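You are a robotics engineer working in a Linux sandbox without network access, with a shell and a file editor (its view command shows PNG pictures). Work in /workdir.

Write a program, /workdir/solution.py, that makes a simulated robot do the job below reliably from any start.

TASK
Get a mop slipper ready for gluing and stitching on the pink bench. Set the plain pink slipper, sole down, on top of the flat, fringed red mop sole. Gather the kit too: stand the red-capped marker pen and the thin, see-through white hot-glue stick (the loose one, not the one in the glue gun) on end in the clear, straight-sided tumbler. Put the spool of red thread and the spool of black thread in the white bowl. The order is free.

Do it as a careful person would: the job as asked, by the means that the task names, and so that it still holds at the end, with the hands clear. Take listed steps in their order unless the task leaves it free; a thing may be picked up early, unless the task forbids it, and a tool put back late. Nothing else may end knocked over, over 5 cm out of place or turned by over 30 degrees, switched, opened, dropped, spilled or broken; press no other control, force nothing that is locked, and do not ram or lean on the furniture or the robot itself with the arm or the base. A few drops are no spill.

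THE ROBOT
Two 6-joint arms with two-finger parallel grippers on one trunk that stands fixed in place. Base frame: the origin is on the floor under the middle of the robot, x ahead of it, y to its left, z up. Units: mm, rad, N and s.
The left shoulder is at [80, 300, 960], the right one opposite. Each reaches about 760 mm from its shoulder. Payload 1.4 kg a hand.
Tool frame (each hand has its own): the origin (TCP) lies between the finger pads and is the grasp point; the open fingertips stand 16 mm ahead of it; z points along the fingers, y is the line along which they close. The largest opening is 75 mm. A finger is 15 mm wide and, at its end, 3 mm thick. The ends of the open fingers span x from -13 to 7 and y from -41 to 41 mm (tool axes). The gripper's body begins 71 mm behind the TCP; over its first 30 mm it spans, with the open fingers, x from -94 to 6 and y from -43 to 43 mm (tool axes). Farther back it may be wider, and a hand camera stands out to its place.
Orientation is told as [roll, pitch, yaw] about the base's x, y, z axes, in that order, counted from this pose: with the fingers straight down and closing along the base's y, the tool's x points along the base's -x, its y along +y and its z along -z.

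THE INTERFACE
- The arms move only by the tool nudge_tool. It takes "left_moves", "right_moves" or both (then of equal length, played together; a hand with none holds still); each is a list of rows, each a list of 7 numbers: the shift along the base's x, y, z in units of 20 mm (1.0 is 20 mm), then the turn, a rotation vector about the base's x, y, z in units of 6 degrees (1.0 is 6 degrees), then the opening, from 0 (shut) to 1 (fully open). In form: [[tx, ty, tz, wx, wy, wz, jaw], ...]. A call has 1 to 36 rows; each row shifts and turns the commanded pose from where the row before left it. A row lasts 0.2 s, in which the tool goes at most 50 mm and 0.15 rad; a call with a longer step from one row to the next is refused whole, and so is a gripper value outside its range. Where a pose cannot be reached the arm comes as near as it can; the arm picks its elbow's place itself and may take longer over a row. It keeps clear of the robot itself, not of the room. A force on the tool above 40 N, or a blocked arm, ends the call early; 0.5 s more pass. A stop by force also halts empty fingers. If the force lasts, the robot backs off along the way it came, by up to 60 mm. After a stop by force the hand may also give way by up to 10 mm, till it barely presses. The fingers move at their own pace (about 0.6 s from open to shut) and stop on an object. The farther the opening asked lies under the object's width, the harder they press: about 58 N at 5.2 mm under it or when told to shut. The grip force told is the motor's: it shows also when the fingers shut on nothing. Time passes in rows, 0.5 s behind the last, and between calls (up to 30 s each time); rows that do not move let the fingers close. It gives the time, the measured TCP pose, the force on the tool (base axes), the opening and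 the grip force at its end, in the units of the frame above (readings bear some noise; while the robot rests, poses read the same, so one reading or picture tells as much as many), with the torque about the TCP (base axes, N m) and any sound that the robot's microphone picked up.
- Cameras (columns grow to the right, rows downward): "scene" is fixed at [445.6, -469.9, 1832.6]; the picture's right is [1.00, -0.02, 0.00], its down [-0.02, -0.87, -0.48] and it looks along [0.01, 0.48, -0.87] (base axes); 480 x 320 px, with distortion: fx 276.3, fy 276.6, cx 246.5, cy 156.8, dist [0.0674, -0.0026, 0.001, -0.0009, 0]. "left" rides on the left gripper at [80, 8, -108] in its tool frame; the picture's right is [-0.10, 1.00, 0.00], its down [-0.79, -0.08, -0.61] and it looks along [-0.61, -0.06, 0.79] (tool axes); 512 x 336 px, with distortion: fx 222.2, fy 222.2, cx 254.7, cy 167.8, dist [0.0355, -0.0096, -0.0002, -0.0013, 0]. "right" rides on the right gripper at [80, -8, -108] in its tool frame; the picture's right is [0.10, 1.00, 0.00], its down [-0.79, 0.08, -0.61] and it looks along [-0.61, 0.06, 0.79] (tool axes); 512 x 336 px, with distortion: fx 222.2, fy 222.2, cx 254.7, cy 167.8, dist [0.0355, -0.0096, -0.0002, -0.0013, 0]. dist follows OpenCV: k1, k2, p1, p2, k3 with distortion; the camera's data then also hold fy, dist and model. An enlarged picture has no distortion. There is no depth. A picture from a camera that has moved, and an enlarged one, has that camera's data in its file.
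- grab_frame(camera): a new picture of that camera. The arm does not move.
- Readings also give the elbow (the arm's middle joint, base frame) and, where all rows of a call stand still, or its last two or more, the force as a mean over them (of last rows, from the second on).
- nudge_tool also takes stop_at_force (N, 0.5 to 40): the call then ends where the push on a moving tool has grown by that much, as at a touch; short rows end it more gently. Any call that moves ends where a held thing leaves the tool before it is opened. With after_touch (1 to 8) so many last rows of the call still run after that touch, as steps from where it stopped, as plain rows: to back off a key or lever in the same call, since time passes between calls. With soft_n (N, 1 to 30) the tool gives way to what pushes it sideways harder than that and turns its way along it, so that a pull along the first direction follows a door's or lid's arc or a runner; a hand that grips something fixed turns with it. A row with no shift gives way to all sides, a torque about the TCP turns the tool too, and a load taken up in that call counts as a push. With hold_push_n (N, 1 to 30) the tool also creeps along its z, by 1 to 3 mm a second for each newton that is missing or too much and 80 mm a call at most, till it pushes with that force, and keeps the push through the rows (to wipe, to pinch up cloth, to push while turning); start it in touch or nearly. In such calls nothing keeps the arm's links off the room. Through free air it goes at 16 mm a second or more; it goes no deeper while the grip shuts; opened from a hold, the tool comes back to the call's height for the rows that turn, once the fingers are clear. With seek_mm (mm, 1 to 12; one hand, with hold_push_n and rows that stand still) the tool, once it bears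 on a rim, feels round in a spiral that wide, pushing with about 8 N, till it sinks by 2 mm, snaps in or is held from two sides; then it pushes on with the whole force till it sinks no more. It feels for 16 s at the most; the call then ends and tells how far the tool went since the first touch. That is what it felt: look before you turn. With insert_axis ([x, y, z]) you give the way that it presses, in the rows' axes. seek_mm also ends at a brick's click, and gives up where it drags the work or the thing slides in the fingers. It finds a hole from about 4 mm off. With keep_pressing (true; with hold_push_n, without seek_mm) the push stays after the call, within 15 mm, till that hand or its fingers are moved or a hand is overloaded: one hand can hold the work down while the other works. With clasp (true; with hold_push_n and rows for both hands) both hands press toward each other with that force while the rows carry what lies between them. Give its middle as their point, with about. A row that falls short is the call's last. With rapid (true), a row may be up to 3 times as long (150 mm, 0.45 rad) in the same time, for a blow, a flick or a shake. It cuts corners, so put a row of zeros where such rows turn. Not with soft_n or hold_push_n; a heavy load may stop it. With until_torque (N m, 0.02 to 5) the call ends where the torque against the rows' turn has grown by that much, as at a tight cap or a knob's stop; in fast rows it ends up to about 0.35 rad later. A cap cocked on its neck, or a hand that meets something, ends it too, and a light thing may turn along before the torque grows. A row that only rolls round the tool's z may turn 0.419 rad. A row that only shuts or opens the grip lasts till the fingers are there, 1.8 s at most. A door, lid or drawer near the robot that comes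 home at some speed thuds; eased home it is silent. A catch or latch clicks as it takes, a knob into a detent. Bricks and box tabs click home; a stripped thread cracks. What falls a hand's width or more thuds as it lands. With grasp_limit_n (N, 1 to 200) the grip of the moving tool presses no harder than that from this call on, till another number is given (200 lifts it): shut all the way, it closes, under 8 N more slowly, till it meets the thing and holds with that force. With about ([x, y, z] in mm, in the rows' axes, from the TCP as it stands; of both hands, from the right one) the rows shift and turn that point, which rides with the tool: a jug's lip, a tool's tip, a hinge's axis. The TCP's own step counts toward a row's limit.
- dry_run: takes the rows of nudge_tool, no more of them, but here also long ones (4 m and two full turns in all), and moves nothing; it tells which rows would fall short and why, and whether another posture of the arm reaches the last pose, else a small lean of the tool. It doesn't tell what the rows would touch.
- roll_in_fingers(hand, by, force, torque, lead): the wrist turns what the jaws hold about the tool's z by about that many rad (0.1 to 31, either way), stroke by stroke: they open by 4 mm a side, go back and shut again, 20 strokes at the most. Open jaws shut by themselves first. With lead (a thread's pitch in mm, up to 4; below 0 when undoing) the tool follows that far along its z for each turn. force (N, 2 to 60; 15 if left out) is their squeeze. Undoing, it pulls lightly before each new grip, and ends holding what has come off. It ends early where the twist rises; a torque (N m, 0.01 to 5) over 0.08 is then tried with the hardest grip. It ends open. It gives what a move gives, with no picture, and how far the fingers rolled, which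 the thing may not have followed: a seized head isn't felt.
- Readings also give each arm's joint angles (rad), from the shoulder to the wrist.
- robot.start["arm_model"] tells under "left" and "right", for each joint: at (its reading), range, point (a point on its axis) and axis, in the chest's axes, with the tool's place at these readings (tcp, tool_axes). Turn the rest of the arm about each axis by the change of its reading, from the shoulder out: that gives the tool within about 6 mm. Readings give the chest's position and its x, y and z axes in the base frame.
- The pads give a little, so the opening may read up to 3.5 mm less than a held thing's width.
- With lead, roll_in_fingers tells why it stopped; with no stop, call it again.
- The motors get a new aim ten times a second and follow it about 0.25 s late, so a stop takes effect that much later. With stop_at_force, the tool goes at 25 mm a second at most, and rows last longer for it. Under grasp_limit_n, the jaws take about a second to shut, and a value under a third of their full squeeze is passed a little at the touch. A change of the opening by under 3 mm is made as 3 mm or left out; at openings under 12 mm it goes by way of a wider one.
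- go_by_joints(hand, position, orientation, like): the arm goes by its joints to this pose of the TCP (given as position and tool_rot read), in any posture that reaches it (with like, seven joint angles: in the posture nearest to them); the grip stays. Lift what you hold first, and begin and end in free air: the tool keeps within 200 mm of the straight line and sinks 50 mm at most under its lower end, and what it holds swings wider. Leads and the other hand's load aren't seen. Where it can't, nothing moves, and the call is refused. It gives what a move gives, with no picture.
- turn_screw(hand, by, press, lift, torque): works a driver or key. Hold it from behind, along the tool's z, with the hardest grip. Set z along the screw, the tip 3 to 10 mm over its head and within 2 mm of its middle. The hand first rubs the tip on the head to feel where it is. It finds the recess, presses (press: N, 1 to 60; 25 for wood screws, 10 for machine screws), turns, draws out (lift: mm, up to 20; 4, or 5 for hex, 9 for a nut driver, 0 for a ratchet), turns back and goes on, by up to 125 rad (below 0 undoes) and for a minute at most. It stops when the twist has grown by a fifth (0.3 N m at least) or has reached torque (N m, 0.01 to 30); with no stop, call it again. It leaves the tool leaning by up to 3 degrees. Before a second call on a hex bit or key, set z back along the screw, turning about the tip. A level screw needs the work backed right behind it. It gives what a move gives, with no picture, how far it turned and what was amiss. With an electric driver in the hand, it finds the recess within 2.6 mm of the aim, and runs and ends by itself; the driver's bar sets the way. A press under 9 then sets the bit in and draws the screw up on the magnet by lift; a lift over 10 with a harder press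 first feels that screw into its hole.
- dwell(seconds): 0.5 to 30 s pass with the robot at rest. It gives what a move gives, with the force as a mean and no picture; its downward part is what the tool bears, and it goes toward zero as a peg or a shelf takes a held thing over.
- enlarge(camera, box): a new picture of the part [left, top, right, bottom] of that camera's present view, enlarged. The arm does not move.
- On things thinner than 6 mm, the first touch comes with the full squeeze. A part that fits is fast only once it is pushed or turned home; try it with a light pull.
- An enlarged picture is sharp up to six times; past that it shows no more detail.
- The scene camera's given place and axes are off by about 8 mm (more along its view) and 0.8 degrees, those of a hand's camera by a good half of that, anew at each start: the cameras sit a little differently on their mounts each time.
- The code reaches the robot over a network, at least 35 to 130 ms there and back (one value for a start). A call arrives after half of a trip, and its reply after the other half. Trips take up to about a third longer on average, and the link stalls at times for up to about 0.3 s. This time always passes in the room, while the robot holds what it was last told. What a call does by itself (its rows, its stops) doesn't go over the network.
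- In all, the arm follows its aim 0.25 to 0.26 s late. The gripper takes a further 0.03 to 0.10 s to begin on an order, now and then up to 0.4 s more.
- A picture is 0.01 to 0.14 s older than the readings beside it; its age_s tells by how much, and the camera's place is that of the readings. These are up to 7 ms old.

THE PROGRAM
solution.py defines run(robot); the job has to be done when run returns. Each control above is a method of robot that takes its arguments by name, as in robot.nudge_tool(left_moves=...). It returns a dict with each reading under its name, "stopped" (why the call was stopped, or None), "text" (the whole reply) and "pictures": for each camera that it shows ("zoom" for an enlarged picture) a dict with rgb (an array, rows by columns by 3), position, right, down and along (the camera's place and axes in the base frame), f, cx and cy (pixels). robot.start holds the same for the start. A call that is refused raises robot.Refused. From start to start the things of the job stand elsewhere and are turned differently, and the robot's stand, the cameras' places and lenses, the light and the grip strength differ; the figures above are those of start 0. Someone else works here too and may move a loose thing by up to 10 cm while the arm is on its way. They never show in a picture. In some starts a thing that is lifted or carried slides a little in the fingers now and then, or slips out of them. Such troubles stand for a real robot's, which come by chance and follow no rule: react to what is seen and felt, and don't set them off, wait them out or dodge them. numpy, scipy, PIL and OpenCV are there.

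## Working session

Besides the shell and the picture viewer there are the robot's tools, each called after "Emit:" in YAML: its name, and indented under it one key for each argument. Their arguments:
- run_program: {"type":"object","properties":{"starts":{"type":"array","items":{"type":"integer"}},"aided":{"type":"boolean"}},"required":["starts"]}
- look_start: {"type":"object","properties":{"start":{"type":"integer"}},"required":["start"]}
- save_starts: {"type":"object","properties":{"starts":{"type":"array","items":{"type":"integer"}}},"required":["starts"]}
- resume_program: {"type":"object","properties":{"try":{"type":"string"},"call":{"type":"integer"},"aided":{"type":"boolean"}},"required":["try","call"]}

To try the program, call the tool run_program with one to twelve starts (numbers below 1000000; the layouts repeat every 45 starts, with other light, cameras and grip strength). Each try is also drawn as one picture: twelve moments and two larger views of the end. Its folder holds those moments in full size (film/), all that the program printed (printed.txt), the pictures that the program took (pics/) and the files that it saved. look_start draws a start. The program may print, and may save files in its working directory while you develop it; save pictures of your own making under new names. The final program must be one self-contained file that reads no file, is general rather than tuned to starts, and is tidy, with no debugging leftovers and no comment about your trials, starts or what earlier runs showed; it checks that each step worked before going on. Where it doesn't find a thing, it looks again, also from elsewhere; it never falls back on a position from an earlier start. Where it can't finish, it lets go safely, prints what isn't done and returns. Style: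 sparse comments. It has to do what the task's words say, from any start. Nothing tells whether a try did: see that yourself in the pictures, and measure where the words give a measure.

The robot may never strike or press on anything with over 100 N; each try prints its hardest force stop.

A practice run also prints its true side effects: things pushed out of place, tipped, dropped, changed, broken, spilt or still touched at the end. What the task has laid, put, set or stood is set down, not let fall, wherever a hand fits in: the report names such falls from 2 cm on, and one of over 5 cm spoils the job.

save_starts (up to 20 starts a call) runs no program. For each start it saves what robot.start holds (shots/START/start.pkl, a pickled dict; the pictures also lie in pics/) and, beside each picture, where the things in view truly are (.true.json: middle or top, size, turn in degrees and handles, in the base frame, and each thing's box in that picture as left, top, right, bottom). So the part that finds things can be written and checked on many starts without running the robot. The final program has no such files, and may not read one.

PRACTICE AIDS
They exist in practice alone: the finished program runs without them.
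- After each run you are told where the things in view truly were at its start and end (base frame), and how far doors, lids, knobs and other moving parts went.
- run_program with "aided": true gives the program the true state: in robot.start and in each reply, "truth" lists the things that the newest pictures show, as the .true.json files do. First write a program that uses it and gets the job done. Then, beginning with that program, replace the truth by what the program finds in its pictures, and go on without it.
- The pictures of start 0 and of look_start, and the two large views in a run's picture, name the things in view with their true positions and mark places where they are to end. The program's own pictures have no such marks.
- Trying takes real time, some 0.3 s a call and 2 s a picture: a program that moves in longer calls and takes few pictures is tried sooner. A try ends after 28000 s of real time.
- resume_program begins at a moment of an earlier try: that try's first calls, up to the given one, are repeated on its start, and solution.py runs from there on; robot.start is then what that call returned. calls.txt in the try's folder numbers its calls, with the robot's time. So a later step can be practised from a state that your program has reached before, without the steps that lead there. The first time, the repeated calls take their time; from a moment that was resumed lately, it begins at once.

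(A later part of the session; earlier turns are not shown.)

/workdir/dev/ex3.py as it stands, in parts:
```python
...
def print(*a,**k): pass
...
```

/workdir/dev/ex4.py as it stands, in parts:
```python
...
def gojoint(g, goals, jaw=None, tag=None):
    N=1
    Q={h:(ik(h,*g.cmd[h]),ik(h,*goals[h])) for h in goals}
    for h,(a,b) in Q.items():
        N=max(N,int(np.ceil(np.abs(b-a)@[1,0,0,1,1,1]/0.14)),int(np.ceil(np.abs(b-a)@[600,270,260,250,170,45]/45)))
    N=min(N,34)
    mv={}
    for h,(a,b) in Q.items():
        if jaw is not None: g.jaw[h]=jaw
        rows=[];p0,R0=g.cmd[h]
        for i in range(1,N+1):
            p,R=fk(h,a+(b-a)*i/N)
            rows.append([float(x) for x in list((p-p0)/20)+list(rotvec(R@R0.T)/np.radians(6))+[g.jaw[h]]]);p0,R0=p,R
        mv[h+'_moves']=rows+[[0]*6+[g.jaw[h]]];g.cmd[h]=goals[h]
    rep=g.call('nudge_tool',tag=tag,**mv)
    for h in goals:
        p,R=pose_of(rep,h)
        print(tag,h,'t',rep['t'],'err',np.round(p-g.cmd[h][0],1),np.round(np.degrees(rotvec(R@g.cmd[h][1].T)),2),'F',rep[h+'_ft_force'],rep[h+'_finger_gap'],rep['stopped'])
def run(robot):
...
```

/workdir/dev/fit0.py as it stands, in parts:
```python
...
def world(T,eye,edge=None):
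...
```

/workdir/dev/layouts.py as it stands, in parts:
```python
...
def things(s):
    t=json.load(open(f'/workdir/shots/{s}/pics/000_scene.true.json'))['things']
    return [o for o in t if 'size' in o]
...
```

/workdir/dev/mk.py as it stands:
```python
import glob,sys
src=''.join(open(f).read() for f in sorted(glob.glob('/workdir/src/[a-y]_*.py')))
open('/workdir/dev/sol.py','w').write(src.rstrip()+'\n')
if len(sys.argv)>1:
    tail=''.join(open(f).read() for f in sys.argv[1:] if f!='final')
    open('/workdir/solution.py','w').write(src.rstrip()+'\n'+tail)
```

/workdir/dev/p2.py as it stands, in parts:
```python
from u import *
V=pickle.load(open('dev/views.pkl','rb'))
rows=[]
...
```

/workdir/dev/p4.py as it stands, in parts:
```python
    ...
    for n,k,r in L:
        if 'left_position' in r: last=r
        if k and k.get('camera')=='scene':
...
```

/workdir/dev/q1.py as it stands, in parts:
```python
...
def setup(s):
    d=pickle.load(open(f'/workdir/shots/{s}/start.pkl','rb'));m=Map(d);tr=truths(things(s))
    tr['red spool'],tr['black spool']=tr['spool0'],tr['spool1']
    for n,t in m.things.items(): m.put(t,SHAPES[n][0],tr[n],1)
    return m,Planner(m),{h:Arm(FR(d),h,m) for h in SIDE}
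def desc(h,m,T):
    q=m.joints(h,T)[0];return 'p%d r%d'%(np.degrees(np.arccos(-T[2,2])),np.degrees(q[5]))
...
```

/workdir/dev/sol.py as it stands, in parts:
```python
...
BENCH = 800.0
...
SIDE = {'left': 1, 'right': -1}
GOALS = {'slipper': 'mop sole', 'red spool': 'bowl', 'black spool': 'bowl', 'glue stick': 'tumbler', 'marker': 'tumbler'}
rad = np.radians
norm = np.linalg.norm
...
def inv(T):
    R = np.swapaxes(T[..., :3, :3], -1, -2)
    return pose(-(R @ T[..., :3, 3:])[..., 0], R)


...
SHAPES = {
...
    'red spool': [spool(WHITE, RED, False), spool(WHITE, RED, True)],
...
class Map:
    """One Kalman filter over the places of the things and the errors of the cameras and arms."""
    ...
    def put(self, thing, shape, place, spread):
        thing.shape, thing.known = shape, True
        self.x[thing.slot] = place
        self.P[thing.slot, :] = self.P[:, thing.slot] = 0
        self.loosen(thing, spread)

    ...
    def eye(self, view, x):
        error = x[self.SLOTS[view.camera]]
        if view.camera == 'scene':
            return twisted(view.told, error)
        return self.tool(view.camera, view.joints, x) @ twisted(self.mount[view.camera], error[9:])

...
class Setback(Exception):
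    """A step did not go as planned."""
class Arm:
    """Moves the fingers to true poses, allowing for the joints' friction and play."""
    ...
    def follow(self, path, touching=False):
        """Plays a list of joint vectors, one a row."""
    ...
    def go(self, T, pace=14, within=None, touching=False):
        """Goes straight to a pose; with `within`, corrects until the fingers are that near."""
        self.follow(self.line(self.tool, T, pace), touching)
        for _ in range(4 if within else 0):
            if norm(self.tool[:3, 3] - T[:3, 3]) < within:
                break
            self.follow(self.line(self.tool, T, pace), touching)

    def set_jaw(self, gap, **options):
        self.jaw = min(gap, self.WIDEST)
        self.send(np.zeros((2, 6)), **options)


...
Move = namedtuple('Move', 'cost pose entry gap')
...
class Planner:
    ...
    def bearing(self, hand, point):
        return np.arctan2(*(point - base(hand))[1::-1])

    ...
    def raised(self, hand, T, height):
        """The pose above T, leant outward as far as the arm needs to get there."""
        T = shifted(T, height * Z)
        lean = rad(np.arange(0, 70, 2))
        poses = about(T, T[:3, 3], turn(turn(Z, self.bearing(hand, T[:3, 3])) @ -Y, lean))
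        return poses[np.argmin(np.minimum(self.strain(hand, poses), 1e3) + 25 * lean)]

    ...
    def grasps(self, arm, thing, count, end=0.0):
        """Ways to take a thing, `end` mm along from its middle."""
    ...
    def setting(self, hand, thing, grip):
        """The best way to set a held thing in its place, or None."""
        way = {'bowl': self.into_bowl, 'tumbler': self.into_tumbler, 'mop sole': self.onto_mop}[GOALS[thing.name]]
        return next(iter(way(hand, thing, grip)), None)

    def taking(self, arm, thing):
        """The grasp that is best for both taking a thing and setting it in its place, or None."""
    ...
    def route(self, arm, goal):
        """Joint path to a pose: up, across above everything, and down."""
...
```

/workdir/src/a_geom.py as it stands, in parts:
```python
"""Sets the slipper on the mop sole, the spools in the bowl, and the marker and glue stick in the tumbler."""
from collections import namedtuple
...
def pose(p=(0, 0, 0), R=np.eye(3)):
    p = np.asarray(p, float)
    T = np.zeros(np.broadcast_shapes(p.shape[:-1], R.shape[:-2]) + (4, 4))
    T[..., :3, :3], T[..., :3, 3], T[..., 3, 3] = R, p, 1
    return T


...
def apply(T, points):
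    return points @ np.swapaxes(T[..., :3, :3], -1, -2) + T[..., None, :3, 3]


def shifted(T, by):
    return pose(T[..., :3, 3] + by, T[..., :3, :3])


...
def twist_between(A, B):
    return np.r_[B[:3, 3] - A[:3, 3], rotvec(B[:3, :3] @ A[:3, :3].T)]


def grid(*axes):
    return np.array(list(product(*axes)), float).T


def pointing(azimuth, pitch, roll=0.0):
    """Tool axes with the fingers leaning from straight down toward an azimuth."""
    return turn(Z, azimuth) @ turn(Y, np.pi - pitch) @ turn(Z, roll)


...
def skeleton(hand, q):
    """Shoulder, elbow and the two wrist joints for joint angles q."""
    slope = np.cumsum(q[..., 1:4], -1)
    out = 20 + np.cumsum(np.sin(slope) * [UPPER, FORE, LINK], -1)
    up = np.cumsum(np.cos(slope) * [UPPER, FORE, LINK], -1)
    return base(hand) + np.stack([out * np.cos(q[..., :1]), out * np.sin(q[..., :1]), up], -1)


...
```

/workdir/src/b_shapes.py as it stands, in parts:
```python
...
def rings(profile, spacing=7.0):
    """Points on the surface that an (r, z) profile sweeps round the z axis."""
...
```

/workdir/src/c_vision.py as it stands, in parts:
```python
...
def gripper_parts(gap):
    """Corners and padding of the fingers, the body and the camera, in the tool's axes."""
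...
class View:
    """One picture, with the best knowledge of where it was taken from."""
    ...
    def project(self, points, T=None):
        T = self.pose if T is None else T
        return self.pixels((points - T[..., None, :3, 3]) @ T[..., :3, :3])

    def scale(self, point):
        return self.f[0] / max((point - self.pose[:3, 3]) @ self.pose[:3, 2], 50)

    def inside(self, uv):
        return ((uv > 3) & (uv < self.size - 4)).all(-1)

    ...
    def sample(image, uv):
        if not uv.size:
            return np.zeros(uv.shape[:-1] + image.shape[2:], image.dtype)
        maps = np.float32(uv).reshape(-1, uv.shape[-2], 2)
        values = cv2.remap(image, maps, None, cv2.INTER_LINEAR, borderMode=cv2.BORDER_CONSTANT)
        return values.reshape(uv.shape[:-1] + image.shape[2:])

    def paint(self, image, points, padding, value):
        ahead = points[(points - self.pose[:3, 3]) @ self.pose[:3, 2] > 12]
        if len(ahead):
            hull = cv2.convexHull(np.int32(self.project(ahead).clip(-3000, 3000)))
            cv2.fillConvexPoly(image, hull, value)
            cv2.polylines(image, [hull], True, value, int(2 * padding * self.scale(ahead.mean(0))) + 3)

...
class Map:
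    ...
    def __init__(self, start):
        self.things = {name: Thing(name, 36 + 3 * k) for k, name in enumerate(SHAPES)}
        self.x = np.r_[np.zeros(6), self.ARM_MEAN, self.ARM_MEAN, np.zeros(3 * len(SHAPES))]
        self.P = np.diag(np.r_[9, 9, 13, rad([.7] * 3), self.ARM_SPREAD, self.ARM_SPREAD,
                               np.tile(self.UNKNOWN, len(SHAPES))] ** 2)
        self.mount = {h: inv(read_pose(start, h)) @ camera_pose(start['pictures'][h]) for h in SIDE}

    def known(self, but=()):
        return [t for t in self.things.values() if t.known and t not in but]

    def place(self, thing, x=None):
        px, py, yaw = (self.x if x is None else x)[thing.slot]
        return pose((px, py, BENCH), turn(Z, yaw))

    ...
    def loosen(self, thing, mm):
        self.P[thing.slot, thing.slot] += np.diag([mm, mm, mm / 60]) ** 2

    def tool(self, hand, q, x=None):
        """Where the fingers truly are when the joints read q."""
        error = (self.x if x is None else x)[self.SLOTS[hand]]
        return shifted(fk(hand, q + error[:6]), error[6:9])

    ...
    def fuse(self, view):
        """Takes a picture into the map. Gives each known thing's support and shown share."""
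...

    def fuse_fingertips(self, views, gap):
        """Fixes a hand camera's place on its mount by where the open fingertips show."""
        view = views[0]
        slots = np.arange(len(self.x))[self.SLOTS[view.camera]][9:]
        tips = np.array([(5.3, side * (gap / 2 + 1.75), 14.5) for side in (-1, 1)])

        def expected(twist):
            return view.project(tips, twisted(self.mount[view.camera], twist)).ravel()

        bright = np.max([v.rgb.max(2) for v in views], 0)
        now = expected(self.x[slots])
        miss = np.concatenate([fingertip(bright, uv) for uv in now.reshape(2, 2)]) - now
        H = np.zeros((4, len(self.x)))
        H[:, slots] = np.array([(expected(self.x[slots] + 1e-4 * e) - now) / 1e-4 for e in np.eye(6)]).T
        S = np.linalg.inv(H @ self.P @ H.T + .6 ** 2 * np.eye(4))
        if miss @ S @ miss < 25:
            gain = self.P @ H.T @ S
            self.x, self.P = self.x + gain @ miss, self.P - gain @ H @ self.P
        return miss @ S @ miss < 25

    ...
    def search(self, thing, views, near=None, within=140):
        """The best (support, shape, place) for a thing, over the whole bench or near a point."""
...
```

```bash
cd /workdir && cat > dev/q2.py <<'E'
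from q1 import *
s=int(sys.argv[1]);m,pl,arms=setup(s);t=m.things[sys.argv[2]]
for n in('red spool','black spool'): m.things[n].known=False
for n in ('tumbler','marker','glue stick','bowl'): print(n,m.x[m.things[n].slot])
for end in np.array([-1, 1]) * (t.shape.half - 1.6 * t.shape.radius - 1):
    for g in pl.grasps(arms['right'],t,14,end)[:14:2]:
        grip=inv(g.pose)@m.place(t);p=pl.setting('right',t,grip)
        print(end,round(g.cost,1),desc('right',m,g.pose),g.gap,grip[:3,0],grip[:3,3],p and round(p.cost,1))
E
python3 dev/q2.py 4 'glue stick'
```

```text
tumbler [ 638.   -196.      2.95]
marker [ 645. -320.    0.]
glue stick [ 504.   -206.      3.14]
bowl [630.    0.    2.9]
-43.4 1.8 p35 r10 35.0 [ 0.81 -0.   -0.59] [42.11  0.   -9.51] None
-43.4 1.9 p40 r10 35.0 [ 0.77 -0.   -0.64] [ 40.25  -0.   -11.9 ] None
-43.4 2.1 p44 r9 35.0 [ 0.72 -0.   -0.69] [ 38.22  -0.   -14.15] None
-43.4 2.2 p36 r9 35.0 [ 0.81 -0.   -0.59] [42.35  0.18 -9.18] None
-43.4 2.3 p40 r11 35.0 [ 0.77 -0.   -0.64] [ 40.51  -0.18 -11.59] None
-43.4 2.5 p44 r11 35.0 [ 0.72 -0.   -0.69] [ 38.5   -0.18 -13.86] None
-43.4 2.7 p48 r9 35.0 [ 0.67 -0.   -0.74] [ 36.04   0.   -16.25] None
43.4 0.2 p0 r12 35.0 [ 1. -0. -0.] [-43.4   0.   16. ] None
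43.4 0.6 p3 r12 35.0 [ 1.   -0.   -0.07] [-42.33   0.    19.45] None
43.4 0.7 p2 r13 35.0 [ 1. -0. -0.] [-43.4    0.18  16.41] None
43.4 0.8 p2 r11 35.0 [ 1. -0. -0.] [-43.4   -0.18  16.41] None
43.4 1.0 p4 r13 35.0 [ 1.   -0.   -0.07] [-42.3    0.18  19.86] None
43.4 1.1 p4 r11 35.0 [ 1.   -0.   -0.07] [-42.3   -0.18  19.86] None
43.4 1.1 p11 r11 35.0 [ 0.98 -0.    0.21] [-45.43   0.     7.83] None
```

```bash
cd /workdir && cat > src/e_job.py <<'E'
# ---------------------------------------------------------------- the job

class Job:
    # Vantage points of the right hand (x, y, z, pitch, roll); the left hand's are mirrored.
    VANTAGES = [(400, -250, 995, 14, 0), (480, -170, 990, 27, 30), (490, -360, 990, 27, -35)]
    FURTHER = [(480, -60, 990, 30, -20), (560, -250, 1000, 40, 60), (480, -450, 990, 30, 10), (330, -250, 990, 5, 0)]

    def __init__(self, robot):
        self.robot = robot
        self.world = Map(robot.start)
        self.planner = Planner(self.world)
        self.arms = {hand: Arm(robot, hand, self.world) for hand in SIDE}
        self.plain = {}

    # ---- looking

    def view(self, camera, reply):
        view = View(next(iter(reply['pictures'].values())), camera)
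        if camera in SIDE:
            view.joints = self.arms[camera].q
        view.pose = self.world.eye(view, self.world.x)
        for arm in self.arms.values():
            parts = gripper_parts(arm.gap)
            if arm.held:
                parts.insert(0, (apply(arm.grip, arm.held.shape.cloud), 3))
            if camera == arm.hand:
                for points, _ in parts[:-2]:
                    view.paint(view.robot, apply(self.world.mount[camera], np.zeros(3)) * 0 + apply(arm.tool, points), 3, 255)
            elif camera == 'scene':
                for points, padding in parts:
                    view.paint(view.robot, apply(arm.tool, points), padding + 4, 255)
                joints = skeleton(arm.hand, arm.q)
                for link in (joints[:2], joints[1:]):
                    view.paint(view.robot, link, 55, 255)
        if camera not in self.plain:
            uv = view.project(grid(np.arange(520, 850, 15), np.arange(-450, 500, 15), (BENCH,)).T)
            uv = uv[view.inside(uv)]
            self.plain[camera] = np.median(view.sample(view.rgb, uv[view.sample(view.robot, uv) == 0]), 0)
        view.plain = self.plain[camera]
        return view

    def snap(self, camera):
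        return self.view(camera, self.robot.grab_frame(camera=camera))

    def zoom(self, point, width):
        """The scene camera's enlarged view of the bench round a point."""
        wide = View(self.robot.start['pictures']['scene'], 'scene')
        wide.pose = self.world.eye(wide, self.world.x)
        point = np.r_[point[:2], BENCH + 35]
        half = max(40, width / 2 * wide.scale(point)) * np.array([1, 2 / 3])
        middle = np.clip(wide.project(point[None])[0], half, wide.size - half)
        return self.view('scene', self.robot.enlarge(camera='scene', box=np.r_[middle - half, middle + half].tolist()))

    def overview(self):
        return [self.zoom(np.array(p), 640) for p in product((540, 740), (-380, -120, 140, 410))]

    def locate(self, thing, views, near=None, within=140):
        support, shape, place = self.world.search(thing, views, near, within)
        if support > .55:
            self.world.put(thing, shape, place, 8)
        return support > .55

    def review(self, views, target=None):
        """Takes pictures into the map, and follows up the things that are not where they were."""
        seen = [self.world.fuse(view) for view in views]
        for thing in self.world.known():
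            support, share = np.array([s.get(thing, (0, 0)) for s in seen]).T
            support, share = support @ share / max(share.sum(), 1e-6), share.sum()
            if share < .35 or support > (.93 if thing is target else .5):
                continue
            here = self.world.x[thing.slot].copy()
            better, shape, place = self.world.search(thing, views, here, 140 if support < .7 else 25)
            if better > max(.55, support + .03):
                self.world.put(thing, shape, place, 6)
                for view in views:
                    self.world.fuse(view)
            elif support < .3 and share > .6:
                thing.known = False

    def vantage(self, arm, x, y, z, pitch, roll):
        point = np.array([x, -y * SIDE[arm.hand], z], float)
        T = pose(point, pointing(self.planner.bearing(arm.hand, point), rad(pitch), -rad(roll) * SIDE[arm.hand]))
        self.travel(arm, T)
        return self.snap(arm.hand)

    def survey(self):
        for arm in self.arms.values():
            arm.go(shifted(arm.tool, [-60, 0, 80]), 30)
            self.park(arm)
        self.snap('scene')
        views = self.overview()
        for thing in self.world.things.values():
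            self.locate(thing, views)
        for view in views:
            self.world.fuse(view)
        for arm in self.arms.values():
            views = [self.vantage(arm, *v) for v in self.VANTAGES]
            self.world.fuse_fingertips(views, arm.gap)
            self.review(views)
            for thing in self.world.things.values():
                if not thing.known:
                    self.locate(thing, views)
            self.park(arm)

    def find(self, thing):
        """Looks for a thing with the arms out of the way, and then from each hand."""
        for arm in self.arms.values():
            self.park(arm)
        views = self.overview()
        self.review(views)
        if self.locate(thing, views):
            return
        for arm in sorted(self.arms.values(), key=lambda a: -SIDE[a.hand] * self.world.x[thing.slot][1]):
            for vantage in [] if arm.held else self.VANTAGES + self.FURTHER:
                view = self.vantage(arm, *vantage)
                self.world.fuse(view)
                if self.locate(thing, [view]):
                    break
            self.park(arm)
            if thing.known:
                return
        raise Setback(f'the {thing.name} is not to be seen')

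    # ---- handling

    def travel(self, arm, T):
        arm.follow(self.planner.route(arm, T))

    def park(self, arm):
        T = pose((235, 300 * SIDE[arm.hand], 975), pointing(0, 0))
        if norm(arm.tool[:3, 3] - T[:3, 3]) > 40:
            self.travel(arm, T)

    def approach(self, arm, target, plan, height):
        """Hovers over the planned pose until a fresh look at the target agrees with the plan."""
        looked = False
        for _ in range(5):
            move = plan()
            if move is None:
                raise Setback(f'no way to reach the {target.name}')
            hover = self.planner.raised(arm.hand, shifted(move.pose, height * (move.entry - Z)), height)
            twist = twist_between(arm.tool, hover)
            if looked and norm(twist[:3]) < 30 and norm(twist[3:]) < .25:
                return move, hover
            if not arm.held and arm.jaw != move.gap:
                arm.set_jaw(move.gap)
            self.travel(arm, hover)
            self.review([self.snap(arm.hand), self.zoom(self.world.x[target.slot], 480)], target)
            if not target.known:
                raise Setback(f'the {target.name} has gone')
            looked = True
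        raise Setback(f'the {target.name} does not keep its place')

    def take(self, arm, thing):
        move, hover = self.approach(arm, thing, lambda: self.planner.taking(arm, thing), 70)
        arm.jaw = move.gap
        arm.go(hover, 20)
        above = thing.shape.cloud[:, 2].max() + BENCH + 6 - apply(move.pose, 16 * Z)[0, 2]
        arm.go(self.planner.raised(arm.hand, move.pose, above), within=1.2)
        if thing.name == 'glue stick':
            arm.go(shifted(move.pose, -4 * Z), 6, touching=True)
        else:
            arm.go(move.pose, 7, within=2, touching=True)
        arm.set_jaw(0, grasp_limit_n=30)
        self.world.loosen(thing, 8)
        grip = inv(arm.tool) @ self.world.place(thing)
        grip[1, 3] = (inv(move.pose) @ self.world.place(thing))[1, 3]
        if arm.gap < 2.5:
            raise Setback(f'the fingers missed the {thing.name}')
        arm.held, arm.grip, thing.known = thing, grip, False
        arm.go(self.planner.raised(arm.hand, arm.tool, 45), 10)

    def set_down(self, arm, thing):
        goal = self.world.things[GOALS[thing.name]]
        height = {'bowl': 66, 'tumbler': 115, 'mop sole': 45}[goal.name]
        move, hover = self.approach(arm, goal, lambda: self.planner.setting(arm.hand, thing, arm.grip), height)
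        arm.go(hover, within=2)
        arm.go(shifted(move.pose, 12 * move.entry), 12, within=1.5)
        arm.go(move.pose, 5, touching=True)
        place = arm.tool @ arm.grip
        arm.set_jaw(move.gap)
        arm.held = None
        if goal.name == 'bowl':
            self.planner.stowed[thing.name] = apply(place, thing.shape.cloud)
        if goal.name == 'tumbler':
            top = thing.shape.half * 2 + 12
            self.planner.stowed[thing.name] = rings([(30, 100), (45, top), (0, top)]) + self.world.place(goal)[:3, 3]
        if goal.name == 'mop sole':
            self.world.put(thing, SHAPES['slipper'][1], (*place[:2, 3], np.arctan2(place[1, 0], place[0, 0])), 8)
        arm.go(self.planner.raised(arm.hand, arm.tool, 65), 12)

    def recover(self, arm):
        arm.set_jaw(arm.gap + 14)
        arm.held = None
        arm.go(self.planner.raised(arm.hand, arm.tool, 50), 12)

    def deliver(self, thing):
        arm = self.arms['left' if thing.name == 'slipper' else 'right']
        for _ in range(3):
            try:
                for needed in (self.world.things[GOALS[thing.name]], thing):
                    if not needed.known:
                        self.find(needed)
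                self.take(arm, thing)
                self.set_down(arm, thing)
                return True
            except Setback:
                self.recover(arm)
        return False


def run(robot):
    job = Job(robot)
    job.survey()
    for name in GOALS:
        if not job.deliver(job.world.things[name]):
            print('Not done:', name)
        if name in ('slipper', 'marker'):
            job.park(job.arms['left' if name == 'slipper' else 'right'])
E
sed -i 's/apply(self.world.mount\[camera\], np.zeros(3)) \* 0 + //' src/e_job.py
cat > dev/tail.py <<'E'


# ===== development logging =====
import pickle as _pk, time as _tm, traceback as _tb
np.set_printoptions(precision=1, suppress=True, linewidth=220)
_NOTES = []
_LOG = []
def _note(*a):
    _NOTES.append('%3d ' % len(_LOG) + ' '.join(str(x) for x in a))
class _Proxy:
    def __init__(s, r): s._r = r; s.start = r.start; s.Refused = r.Refused; _LOG.append(('start', None, r.start))
    def __getattr__(s, n):
        def f(**k):
            rep = getattr(s._r, n)(**k); _LOG.append((n, k, rep))
            if rep.get('stopped'): _note('STOPPED', rep['stopped'])
            return rep
        return f
def _short(x):
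    if isinstance(x, Thing): return x.name
    if isinstance(x, Arm): return x.hand
    if isinstance(x, Move): return 'Move(c%.1f p%s pitch%.0f gap%.0f)' % (x.cost, x.pose[:3, 3], np.degrees(np.arccos(-x.pose[2, 2].clip(-1, 1))), x.gap)
    if isinstance(x, np.ndarray) and x.shape == (4, 4): return str(x[:3, 3])
    if isinstance(x, (list, tuple)): return '[' + ','.join(_short(y) for y in x) + ']'
    if isinstance(x, dict): return ' '.join('%s:%s' % (_short(k)[:5], _short(v)) for k, v in x.items() if not (isinstance(v, tuple) and v[1] == 0))
    if isinstance(x, (float, np.floating)): return '%.2f' % x
    if isinstance(x, View): return x.camera
    if isinstance(x, Shape): return 'lying' if x.lying else 'rest' if x.rest else 'S'
    if callable(x): return 'f'
    return str(x)
def _wrap(cls, name, show_args=True, extra=None):
    if not hasattr(cls, name): return
    f = getattr(cls, name)
    def g(self, *a, **k):
        try: r = f(self, *a, **k)
        except Setback as e:
            if not getattr(e, 'told', 0): _note('SETBACK in', name, e); e.told = 1
            raise
        if extra != 'quiet': _note(name, _short([x for x in a if not isinstance(x, list)]) if show_args else '', '->', _short(r) if r is not None else '', extra(self, a, k, r) if extra else '')
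        return r
    setattr(cls, name, g)
_VIEWS = []
def _fz(w, a, k, r):
    v = a[0]
    _VIEWS.append((len(_LOG), v.camera, np.uint8(v.rgb), v.pose.copy(), v.f, v.centre, v.dist, v.plain, v.robot, {t.name: (SHAPES[t.name].index(t.shape), w.x[t.slot].copy()) for t in w.known()}))
    return ''
def _force(s): return next(r for n, k, r in _LOG[::-1] if 'left_position' in r)[s.hand + '_ft_force']
_wrap(Map, 'fuse', extra=_fz); _wrap(Map, 'search'); _wrap(Map, 'fuse_fingertips', extra=lambda w, a, k, r: w.x[w.SLOTS[a[0][0].camera]][9:12])
_wrap(Arm, 'go', extra=lambda s, a, k, r: 'err %s F %s gap %s n=%s' % (s.tool[:3, 3] - a[0][:3, 3], _force(s), s.gap, k.get('within')))
_wrap(Arm, 'set_jaw', extra=lambda s, a, k, r: 'gap %s at %s' % (s.gap, s.tool[:3, 3]))
_wrap(Planner, 'taking')
for _n in ('approach', 'take', 'set_down', 'deliver', 'recover', 'find', 'is_done', 'shift', 'check_grip'): _wrap(Job, _n)
_wrap(Job, 'travel', extra=lambda s, a, k, r: 'err %s gap %s' % (a[0].tool[:3, 3] - a[1][:3, 3], a[0].gap))
_wrap(Job, 'survey', extra=lambda s, a, k, r: '\n'.join([''] + ['    %s %s %s' % (h, np.degrees(s.world.x[Map.SLOTS[h]][:6]), s.world.x[Map.SLOTS[h]][6:12]) for h in SIDE] + ['    ' + ' '.join('%s %s' % (t.name[:5], s.world.x[t.slot] * [1, 1, 57.3]) for t in s.world.known())]))
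_run = run
def run(robot):
    t0 = _tm.process_time()
    try: _run(_Proxy(robot))
    except Exception:
        _note(_tb.format_exc()); raise
    finally:
        _note('cpu %.0f' % (_tm.process_time() - t0))
        open('notes.txt', 'w').write('\n'.join(_NOTES) + '\n'); _pk.dump(_LOG, open('log.pkl', 'wb'))
        _pk.dump([v[:2] + (None,) + v[3:8] + (None, v[9]) for v in _VIEWS], open('views.pkl', 'wb'))
E
python3 dev/mk.py dev/tail.py; python3 -c "import solution"
```

```text
(no output)
```

Emit:
run_program:
  starts: [0]
  aided: true

```text
start 0: the program crashed; ended at 10 s after 13 calls; force stops 0; side effects: none; picture: runs/009_start0/film.png
truly, at the start (base frame, mm): thread spool middle [632.0, -146.0, 821.0], turned -132.0 degrees; white bowl middle [646.0, 20.0, 831.0], turned -93.0 degrees; thread spool middle [533.0, -158.0, 821.0], turned 48.0 degrees; glue stick middle [495.0, -76.0, 803.0], turned 118.0 degrees; tumbler middle [589.0, -334.0, 855.0], turned -174.0 degrees; marker pen middle [501.0, -317.0, 809.0], turned -83.0 degrees; right-foot plain slipper middle [562.0, 221.0, 834.0], turned -9.0 degrees; mop sole middle [599.0, 494.0, 808.0], turned 83.0 degrees; craft drawer middle [670.0, 300.0, 673.0], slid to 0.0 (shut 0.0, open 340.0); mending drawer middle [670.0, -233.0, 673.0], slid to 0.0 (shut 0.0, open 340.0)
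truly, at the end (base frame, mm): thread spool middle [632.0, -146.0, 821.0], turned -132.0 degrees; white bowl middle [646.0, 20.0, 831.0], turned -93.0 degrees; thread spool middle [533.0, -158.0, 821.0], turned 48.0 degrees; glue stick middle [495.0, -76.0, 803.0], turned 118.0 degrees; tumbler middle [589.0, -334.0, 855.0], turned -174.0 degrees; marker pen middle [501.0, -317.0, 809.0], turned -83.0 degrees; right-foot plain slipper middle [562.0, 221.0, 834.0], turned -9.0 degrees; mop sole middle [599.0, 494.0, 808.0], turned 83.0 degrees
truly, parts that move: craft drawer slides from 0 (shut) to 340 (open) mm: 0 at the start, 0 to 0 on the way, 0 at the end; mending drawer slides from 0 (shut) to 340 (open) mm: 0 at the start, 0 to 0 on the way, 0 at the end
Traceback (most recent call last):
  File "solution.py", line 1264, in run
    try: _run(_Proxy(robot))
         ~~~~^^^^^^^^^^^^^^^
  File "solution.py", line 1202, in run
    job.survey()
    ~~~~~~~~~~^^
  File "solution.py", line 1241, in g
    try: r = f(self, *a, **k)
             ~^^^^^^^^^^^^^^^
  File "solution.py", line 1081, in survey
    self.locate(thing, views)
    ~~~~~~~~~~~^^^^^^^^^^^^^^
  File "solution.py", line 1046, in locate
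    support, shape, place = self.world.search(thing, views, near, within)
                            ~~~~~~~~~~~~~~~~~^^^^^^^^^^^^^^^^^^^^^^^^^^^^
  File "solution.py", line 1241, in g
    try: r = f(self, *a, **k)
             ~^^^^^^^^^^^^^^^
  File "solution.py", line 665, in search
    guesses = [g for g in sorted(guesses, key=lambda g: -g[0]) if not self.overlaps(thing, shape, g[1:])]
                                                                      ~~~~~~~~~~~~~^^^^^^^^^^^^^^^^^^^^^
  File "solution.py", line 652, in overlaps
    if np.mean([cv2.pointPolygonTest(hull, tuple(p), True) > 2 for p in cloud[:, :2]]) > .25:
                ~~~~~~~~~~~~~~~~~~~~^^^^^^^^^^^^^^^^^^^^^^
cv2.error: OpenCV(4.12.0) /io/opencv/modules/imgproc/src/geometry.cpp:105: error: (-215:Assertion failed) total >= 0 && (depth == CV_32S || depth == CV_32F) in function 'pointPolygonTest'
```

```bash
cd /workdir && wc -l src/*.py dev/tail.py dev/mk.py dev/u.py && cat src/a_geom.py src/b_shapes.py
```

```text
  116 src/a_geom.py
  174 src/b_shapes.py
  385 src/c_vision.py
  313 src/d_arm.py
  219 src/e_job.py
   63 dev/tail.py
    6 dev/mk.py
   28 dev/u.py
 1304 total
"""Sets the slipper on the mop sole, the spools in the bowl, and the marker and glue stick in the tumbler."""
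from collections import namedtuple
from functools import lru_cache
from itertools import product

import cv2
import numpy as np
from scipy.spatial import cKDTree
from scipy.spatial.transform import Rotation

BENCH = 800.0
X, Y, Z = np.eye(3)
SIDE = {'left': 1, 'right': -1}
GOALS = {'slipper': 'mop sole', 'red spool': 'bowl', 'black spool': 'bowl', 'glue stick': 'tumbler', 'marker': 'tumbler'}
rad = np.radians
norm = np.linalg.norm


# ---------------------------------------------------------------- geometry and kinematics

def unit(v):
    return v / np.maximum(norm(v, axis=-1, keepdims=True), 1e-9)


def turn(axis, angle=1.0):
    v = np.asarray(angle, float)[..., None] * axis
    return Rotation.from_rotvec(v.reshape(-1, 3)).as_matrix().reshape(v.shape + (3,))


def rotvec(R):
    return Rotation.from_matrix(R).as_rotvec()


def pose(p=(0, 0, 0), R=np.eye(3)):
    p = np.asarray(p, float)
    T = np.zeros(np.broadcast_shapes(p.shape[:-1], R.shape[:-2]) + (4, 4))
    T[..., :3, :3], T[..., :3, 3], T[..., 3, 3] = R, p, 1
    return T


def inv(T):
    R = np.swapaxes(T[..., :3, :3], -1, -2)
    return pose(-(R @ T[..., :3, 3:])[..., 0], R)


def apply(T, points):
    return points @ np.swapaxes(T[..., :3, :3], -1, -2) + T[..., None, :3, 3]


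def shifted(T, by):
    return pose(T[..., :3, 3] + by, T[..., :3, :3])


def twisted(T, twist):
    return pose(T[..., :3, 3] + twist[..., :3], turn(twist[..., 3:]) @ T[..., :3, :3])


def twist_between(A, B):
    return np.r_[B[:3, 3] - A[:3, 3], rotvec(B[:3, :3] @ A[:3, :3].T)]


def grid(*axes):
    return np.array(list(product(*axes)), float).T


def pointing(azimuth, pitch, roll=0.0):
    """Tool axes with the fingers leaning from straight down toward an azimuth."""
    return turn(Z, azimuth) @ turn(Y, np.pi - pitch) @ turn(Z, roll)


UPPER, FORE, LINK = 264.0, 252.3, 73.8
WRIST = np.array([-43.3, 0, -166.7])


def base(hand):
    return np.array([60.0, 300 * SIDE[hand], 960])


def skeleton(hand, q):
    """Shoulder, elbow and the two wrist joints for joint angles q."""
    slope = np.cumsum(q[..., 1:4], -1)
    out = 20 + np.cumsum(np.sin(slope) * [UPPER, FORE, LINK], -1)
    up = np.cumsum(np.cos(slope) * [UPPER, FORE, LINK], -1)
    return base(hand) + np.stack([out * np.cos(q[..., :1]), out * np.sin(q[..., :1]), up], -1)


def fk(hand, q):
    R = turn(Z, q[..., 0]) @ turn(Y, q[..., 1:4].sum(-1)) @ turn(X, q[..., 4]) @ turn(Z, q[..., 5])
    return pose(skeleton(hand, q)[..., 2, :] - R @ WRIST, R)


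def ik(hand, T):
    """Joint angles for a tool pose, and the reach left over in mm."""
    W = T[..., :3, 3] + T[..., :3, :3] @ WRIST - base(hand)
    azimuth = np.arctan2(W[..., 1], W[..., 0])
    M = turn(Z, -azimuth) @ T[..., :3, :3]
    slope = np.arctan2(M[..., 0, 2], M[..., 2, 2]) % (2 * np.pi)
    out = np.hypot(W[..., 0], W[..., 1]) - 20 - LINK * np.sin(slope)
    up = W[..., 2] - LINK * np.cos(slope)
    span = np.hypot(out, up)
    bend = np.arccos(np.clip((span ** 2 - UPPER ** 2 - FORE ** 2) / (2 * UPPER * FORE), -1, 1))
    shoulder = np.arctan2(out, up) - np.arctan2(FORE * np.sin(bend), UPPER + FORE * np.cos(bend))
    q = np.stack([azimuth, shoulder, bend, slope - shoulder - bend, -np.arcsin(np.clip(M[..., 1, 2], -1, 1)),
                  np.arctan2(M[..., 1, 0], M[..., 1, 1])], -1)
    return q, UPPER + FORE - span


def joint_margin(q):
    return np.min(np.minimum(q - [-1.2, -1.2, -1.0, -1.29, -1.4, -2.05], [1.2, 2.0, 2.7, 1.77, 1.4, 2.05] - q), -1)


def read_pose(reply, hand):
    R = Rotation.from_euler('xyz', reply[hand + '_tool_rot']).as_matrix()
    return pose(reply[hand + '_position'], R @ np.diag([-1.0, 1, -1]))


# ---------------------------------------------------------------- shapes

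# Colours as multiples of the bench's own.
PLAIN, WHITE, RED, BLACK = (1, 1, 1), (.96, 1.34, 1.48), (.62, .24, .24), (.2, .18, .18)
TAN, MILKY, PINK, CRIMSON = (.79, .89, .71), (.87, 1.0, 1.01), (.98, 1.2, 1.38), (.9, .28, .56)
SMOKY = (.45, .45, .45)


@lru_cache(None)
def contrast(a, b):
    """Channel weights that give 1 for the step from colour b to a, and little for shading."""
    a, b = np.array(a, float), np.array(b, float)
    w = np.linalg.solve(.04 * np.eye(3) + np.outer(a, a) + np.outer(b, b), a - b)
    return w / (w @ (a - b))


def rings(profile, spacing=7.0):
    """Points on the surface that an (r, z) profile sweeps round the z axis."""
    profile = np.array(profile, float)
    points = []
    for a, b in zip(profile, profile[1:]):
        for r, z in np.linspace(a, b, int(norm(b - a) / spacing) + 2):
            angle = np.linspace(0, 2 * np.pi, int(2 * np.pi * r / spacing) + 6, endpoint=False)
            points.append(np.c_[r * np.cos(angle), r * np.sin(angle), angle * 0 + z])
    return np.unique(np.vstack(points).round(3), axis=0)


def arc(z, r, middle, half, left, right):
    n = max(3, int(2 * half * r / 5))
    angle = middle + half * ((np.arange(n) + .5) * 2 / n - 1)
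    out = np.c_[np.cos(angle), np.sin(angle), np.zeros(n)]
    return r * out + z * Z, np.cross(Z, out), np.tile(contrast(left, right), (n, 1))


class Shape:
    """Origin on the bench, z up. edges(eye) gives outline points, their tangents and colour steps."""
    yaws = np.zeros(1)
    step = 3.0
    rough = 0.5
    rest = 0.0
    seed = None
    lying = False


class Lathe(Shape):
    """Sections (from, to, radius, colour) on one axis, standing along z or lying along x."""

    def __init__(self, sections, lying=False, step=3.0, both_ways=False):
        self.sections, self.lying, self.step = sections, lying, step
        self.radius = max(s[2] for s in sections)
        self.half = sections[-1][1]
        self.frame = pose(self.radius * Z, turn(Y, np.pi / 2)) if lying else pose(self.half * Z)
        profile = [(0, -self.half)] + [(r, z) for a, b, r, _ in sections for z in (a, b)] + [(0, self.half)]
        self.cloud = apply(self.frame, rings(profile))
        if lying:
            span = 2 * np.pi if both_ways else np.pi
            self.yaws = np.linspace(0, span, int(span * self.half / step / 1.3) + 6, endpoint=False)
            self.seed = (self.radius, next(c for a, b, r, c in sections if b > 0))

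    def edges(self, eye):
        eye = apply(inv(self.frame), eye)[0]
        toward, far = np.arctan2(eye[1], eye[0]), np.hypot(eye[0], eye[1])
        parts = []
        for a, b, r, colour in self.sections:
            n = int((b - a) / 6)
            for side in (1, -1):
                angle = toward + side * np.arccos(min(r / far, .99))
                along = np.linspace(a + 2.5, b - 2.5, n)[:, None] * Z
                parts.append((along + r * np.array([np.cos(angle), np.sin(angle), 0]),
                              np.tile(side * Z, (n, 1)), np.tile(contrast(colour, PLAIN), (n, 1))))
        for (_, z, r0, below), (_, _, r1, above) in zip(self.sections, self.sections[1:]):
            if below != above:
                parts.append(arc(z, max(r0, r1) if (eye[2] > z) == (r1 > r0) else min(r0, r1), toward, 1.1,
                                 above, below))
        for sign, (_, _, r, colour) in ((-1, self.sections[0]), (1, self.sections[-1])):
            facing = sign * eye[2] > self.half
            colours = (colour, PLAIN) if facing == (sign > 0) else (PLAIN, colour)
            parts.append(arc(sign * self.half, r, toward + np.pi * facing, 1.45, *colours))
        points, tangents, weights = map(np.vstack, zip(*parts))
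        # The contact shadow swallows the lowest edges of anything opaque.
        shown = (apply(self.frame, points)[:, 2] > 5.5) | (self.sections[0][3] == MILKY)
        for a, b, r, _ in self.sections:
            for z in (a, b):
                t = (z - points[:, 2]) / (eye[2] - points[:, 2] + 1e-6)
                crossing = points[:, :2] + t[:, None] * (eye - points)[:, :2]
                shown &= (t < 1e-4) | (t > 1) | (norm(crossing, axis=1) > r - .05)
        return apply(self.frame, points[shown]), tangents[shown] @ self.frame[:3, :3].T, weights[shown]


class Vessel(Shape):
    """An open vessel, seen by its rim: circles (radius, colour inside, colour outside)."""

    def __init__(self, profile, circles, step, steepness):
        self.profile, self.step, self.steepness = np.array(profile, float), step, steepness
        self.radius, self.height = self.profile[-1]
        self.cloud = rings(profile)
        parts = [arc(self.height, r, 0, np.pi, inside, outside) for r, inside, outside in circles]
        self.rim = tuple(map(np.vstack, zip(*parts)))

    def edges(self, eye):
        steep = eye[2] - self.height > self.steepness * norm(eye[:2])
        return self.rim if steep else tuple(part[:0] for part in self.rim)


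class Convex(Shape):
    """A nearly convex thing, seen by the hull of its corners."""
    yaws = rad(np.arange(0, 360, 6))

    def __init__(self, corners, colour, step, rough, rest=0.0):
        self.step, self.rough, self.rest = step, rough, rest
        self.cloud = corners + rest * Z
        self.weight = contrast(colour, PLAIN)
        self.seed = (rest + corners[:, 2].max() * .7, colour)

    def ring(self, eye):
        flat = (self.cloud - eye)[:, :2] / np.maximum(eye[2] - self.cloud[:, 2:], 5)
        return self.cloud[cv2.convexHull(np.float32(flat * 1000), returnPoints=False)[:, 0]]

    def edges(self, eye):
        start = self.ring(eye)
        side = np.roll(start, -1, 0) - start
        length = norm(side, axis=1)
        count = np.where(length < 45, np.round(length / 10), 0).astype(int)
        k = np.repeat(np.arange(len(start)), count)
        share = (np.arange(len(k)) - (np.cumsum(count) - count)[k] + .5) / count[k]
        return start[k] + share[:, None] * side[k], unit(side[k]), np.tile(self.weight, (len(k), 1))


class Flat(Convex):
    def ring(self, eye):
        return np.vstack([self.cloud[1::2], self.cloud[-2::-2]])


def slab(outline, heights):
    return np.array([(x, y, z) for x, left, right in outline for y in (left, right) for z in heights], float)


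def slipper_corners(outline, crown, sole, boxy):
    """The sole, and over its front the arches of the vamp: crown holds their heights."""
    angle = np.linspace(0, np.pi, 13)[1:-1]
    across, up = np.sign(np.cos(angle)) * np.abs(np.cos(angle)) ** boxy, np.sin(angle) ** boxy
    arches = []
    for k, ((x, left, right), top) in enumerate(zip(outline[5:], crown)):
        arches.append(np.c_[x - 17 * up * (k == 0), (left + right) / 2 + ((left - right) / 2 - 3) * across,
                            sole[1] + (top - sole[1]) * up])
    return np.vstack([slab(outline, sole)] + arches)


# Outlines as (x, left edge, right edge), the toe toward +x.
SLIPPER_OUTLINE = [(-137, 8, -10), (-128, 27, -31), (-113, 38, -41), (-90, 43, -44), (-55, 42, -43), (-20, 44, -43),
                   (5, 48, -46), (30, 53, -51), (55, 56, -55), (80, 57, -52), (100, 54, -42), (118, 44, -31),
                   (131, 30, -15), (138, 14, 3)]
MOP_OUTLINE = [(-159, 14, -14), (-147, 40, -40), (-128, 56, -57), (-100, 66, -63), (-60, 63, -62), (-20, 63, -63),
               (20, 71, -71), (55, 77, -77), (85, 77, -76), (115, 67, -63), (143, 46, -44), (160, 22, -9)]
SLIPPER = slipper_corners(SLIPPER_OUTLINE, (71, 68, 62, 56, 50, 45, 37, 23), (10.5, 15), .95)
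MOP_TOP = 14.0


def spool(flange, thread, lying):
    return Lathe([(-21.5, -17.5, 14, flange), (-17.5, 17.5, 12.5, thread), (17.5, 21.5, 14, flange)], lying)


SHAPES = {
    'mop sole': [Flat(slab(MOP_OUTLINE, (10,)), CRIMSON, 8, 3.0)],
    'bowl': [Vessel([(0, 10), (30, 10), (48, 17), (61, 30), (69, 45), (74, 61)], [(74.5, WHITE, PLAIN)], 5, .25)],
    'slipper': [Convex(SLIPPER, PINK, 6, 1.0), Convex(SLIPPER, PINK, 6, 1.0, rest=MOP_TOP)],
    'marker': [Lathe([(-67.5, -59.5, 7.7, RED), (-59.5, 19, 8.3, WHITE), (19, 67.5, 8.8, RED)], True, 4, True)],
    'red spool': [spool(WHITE, RED, False), spool(WHITE, RED, True)],
    'black spool': [spool(TAN, BLACK, False), spool(TAN, BLACK, True)],
    'tumbler': [Vessel([(0, 12), (30, 12), (34.5, 110)], [(36, SMOKY, PLAIN), (33.2, PLAIN, SMOKY)], 3, .6)],
    'glue stick': [Lathe([(-50, 50, 3.5, MILKY)], True, 2.5)],
}
```

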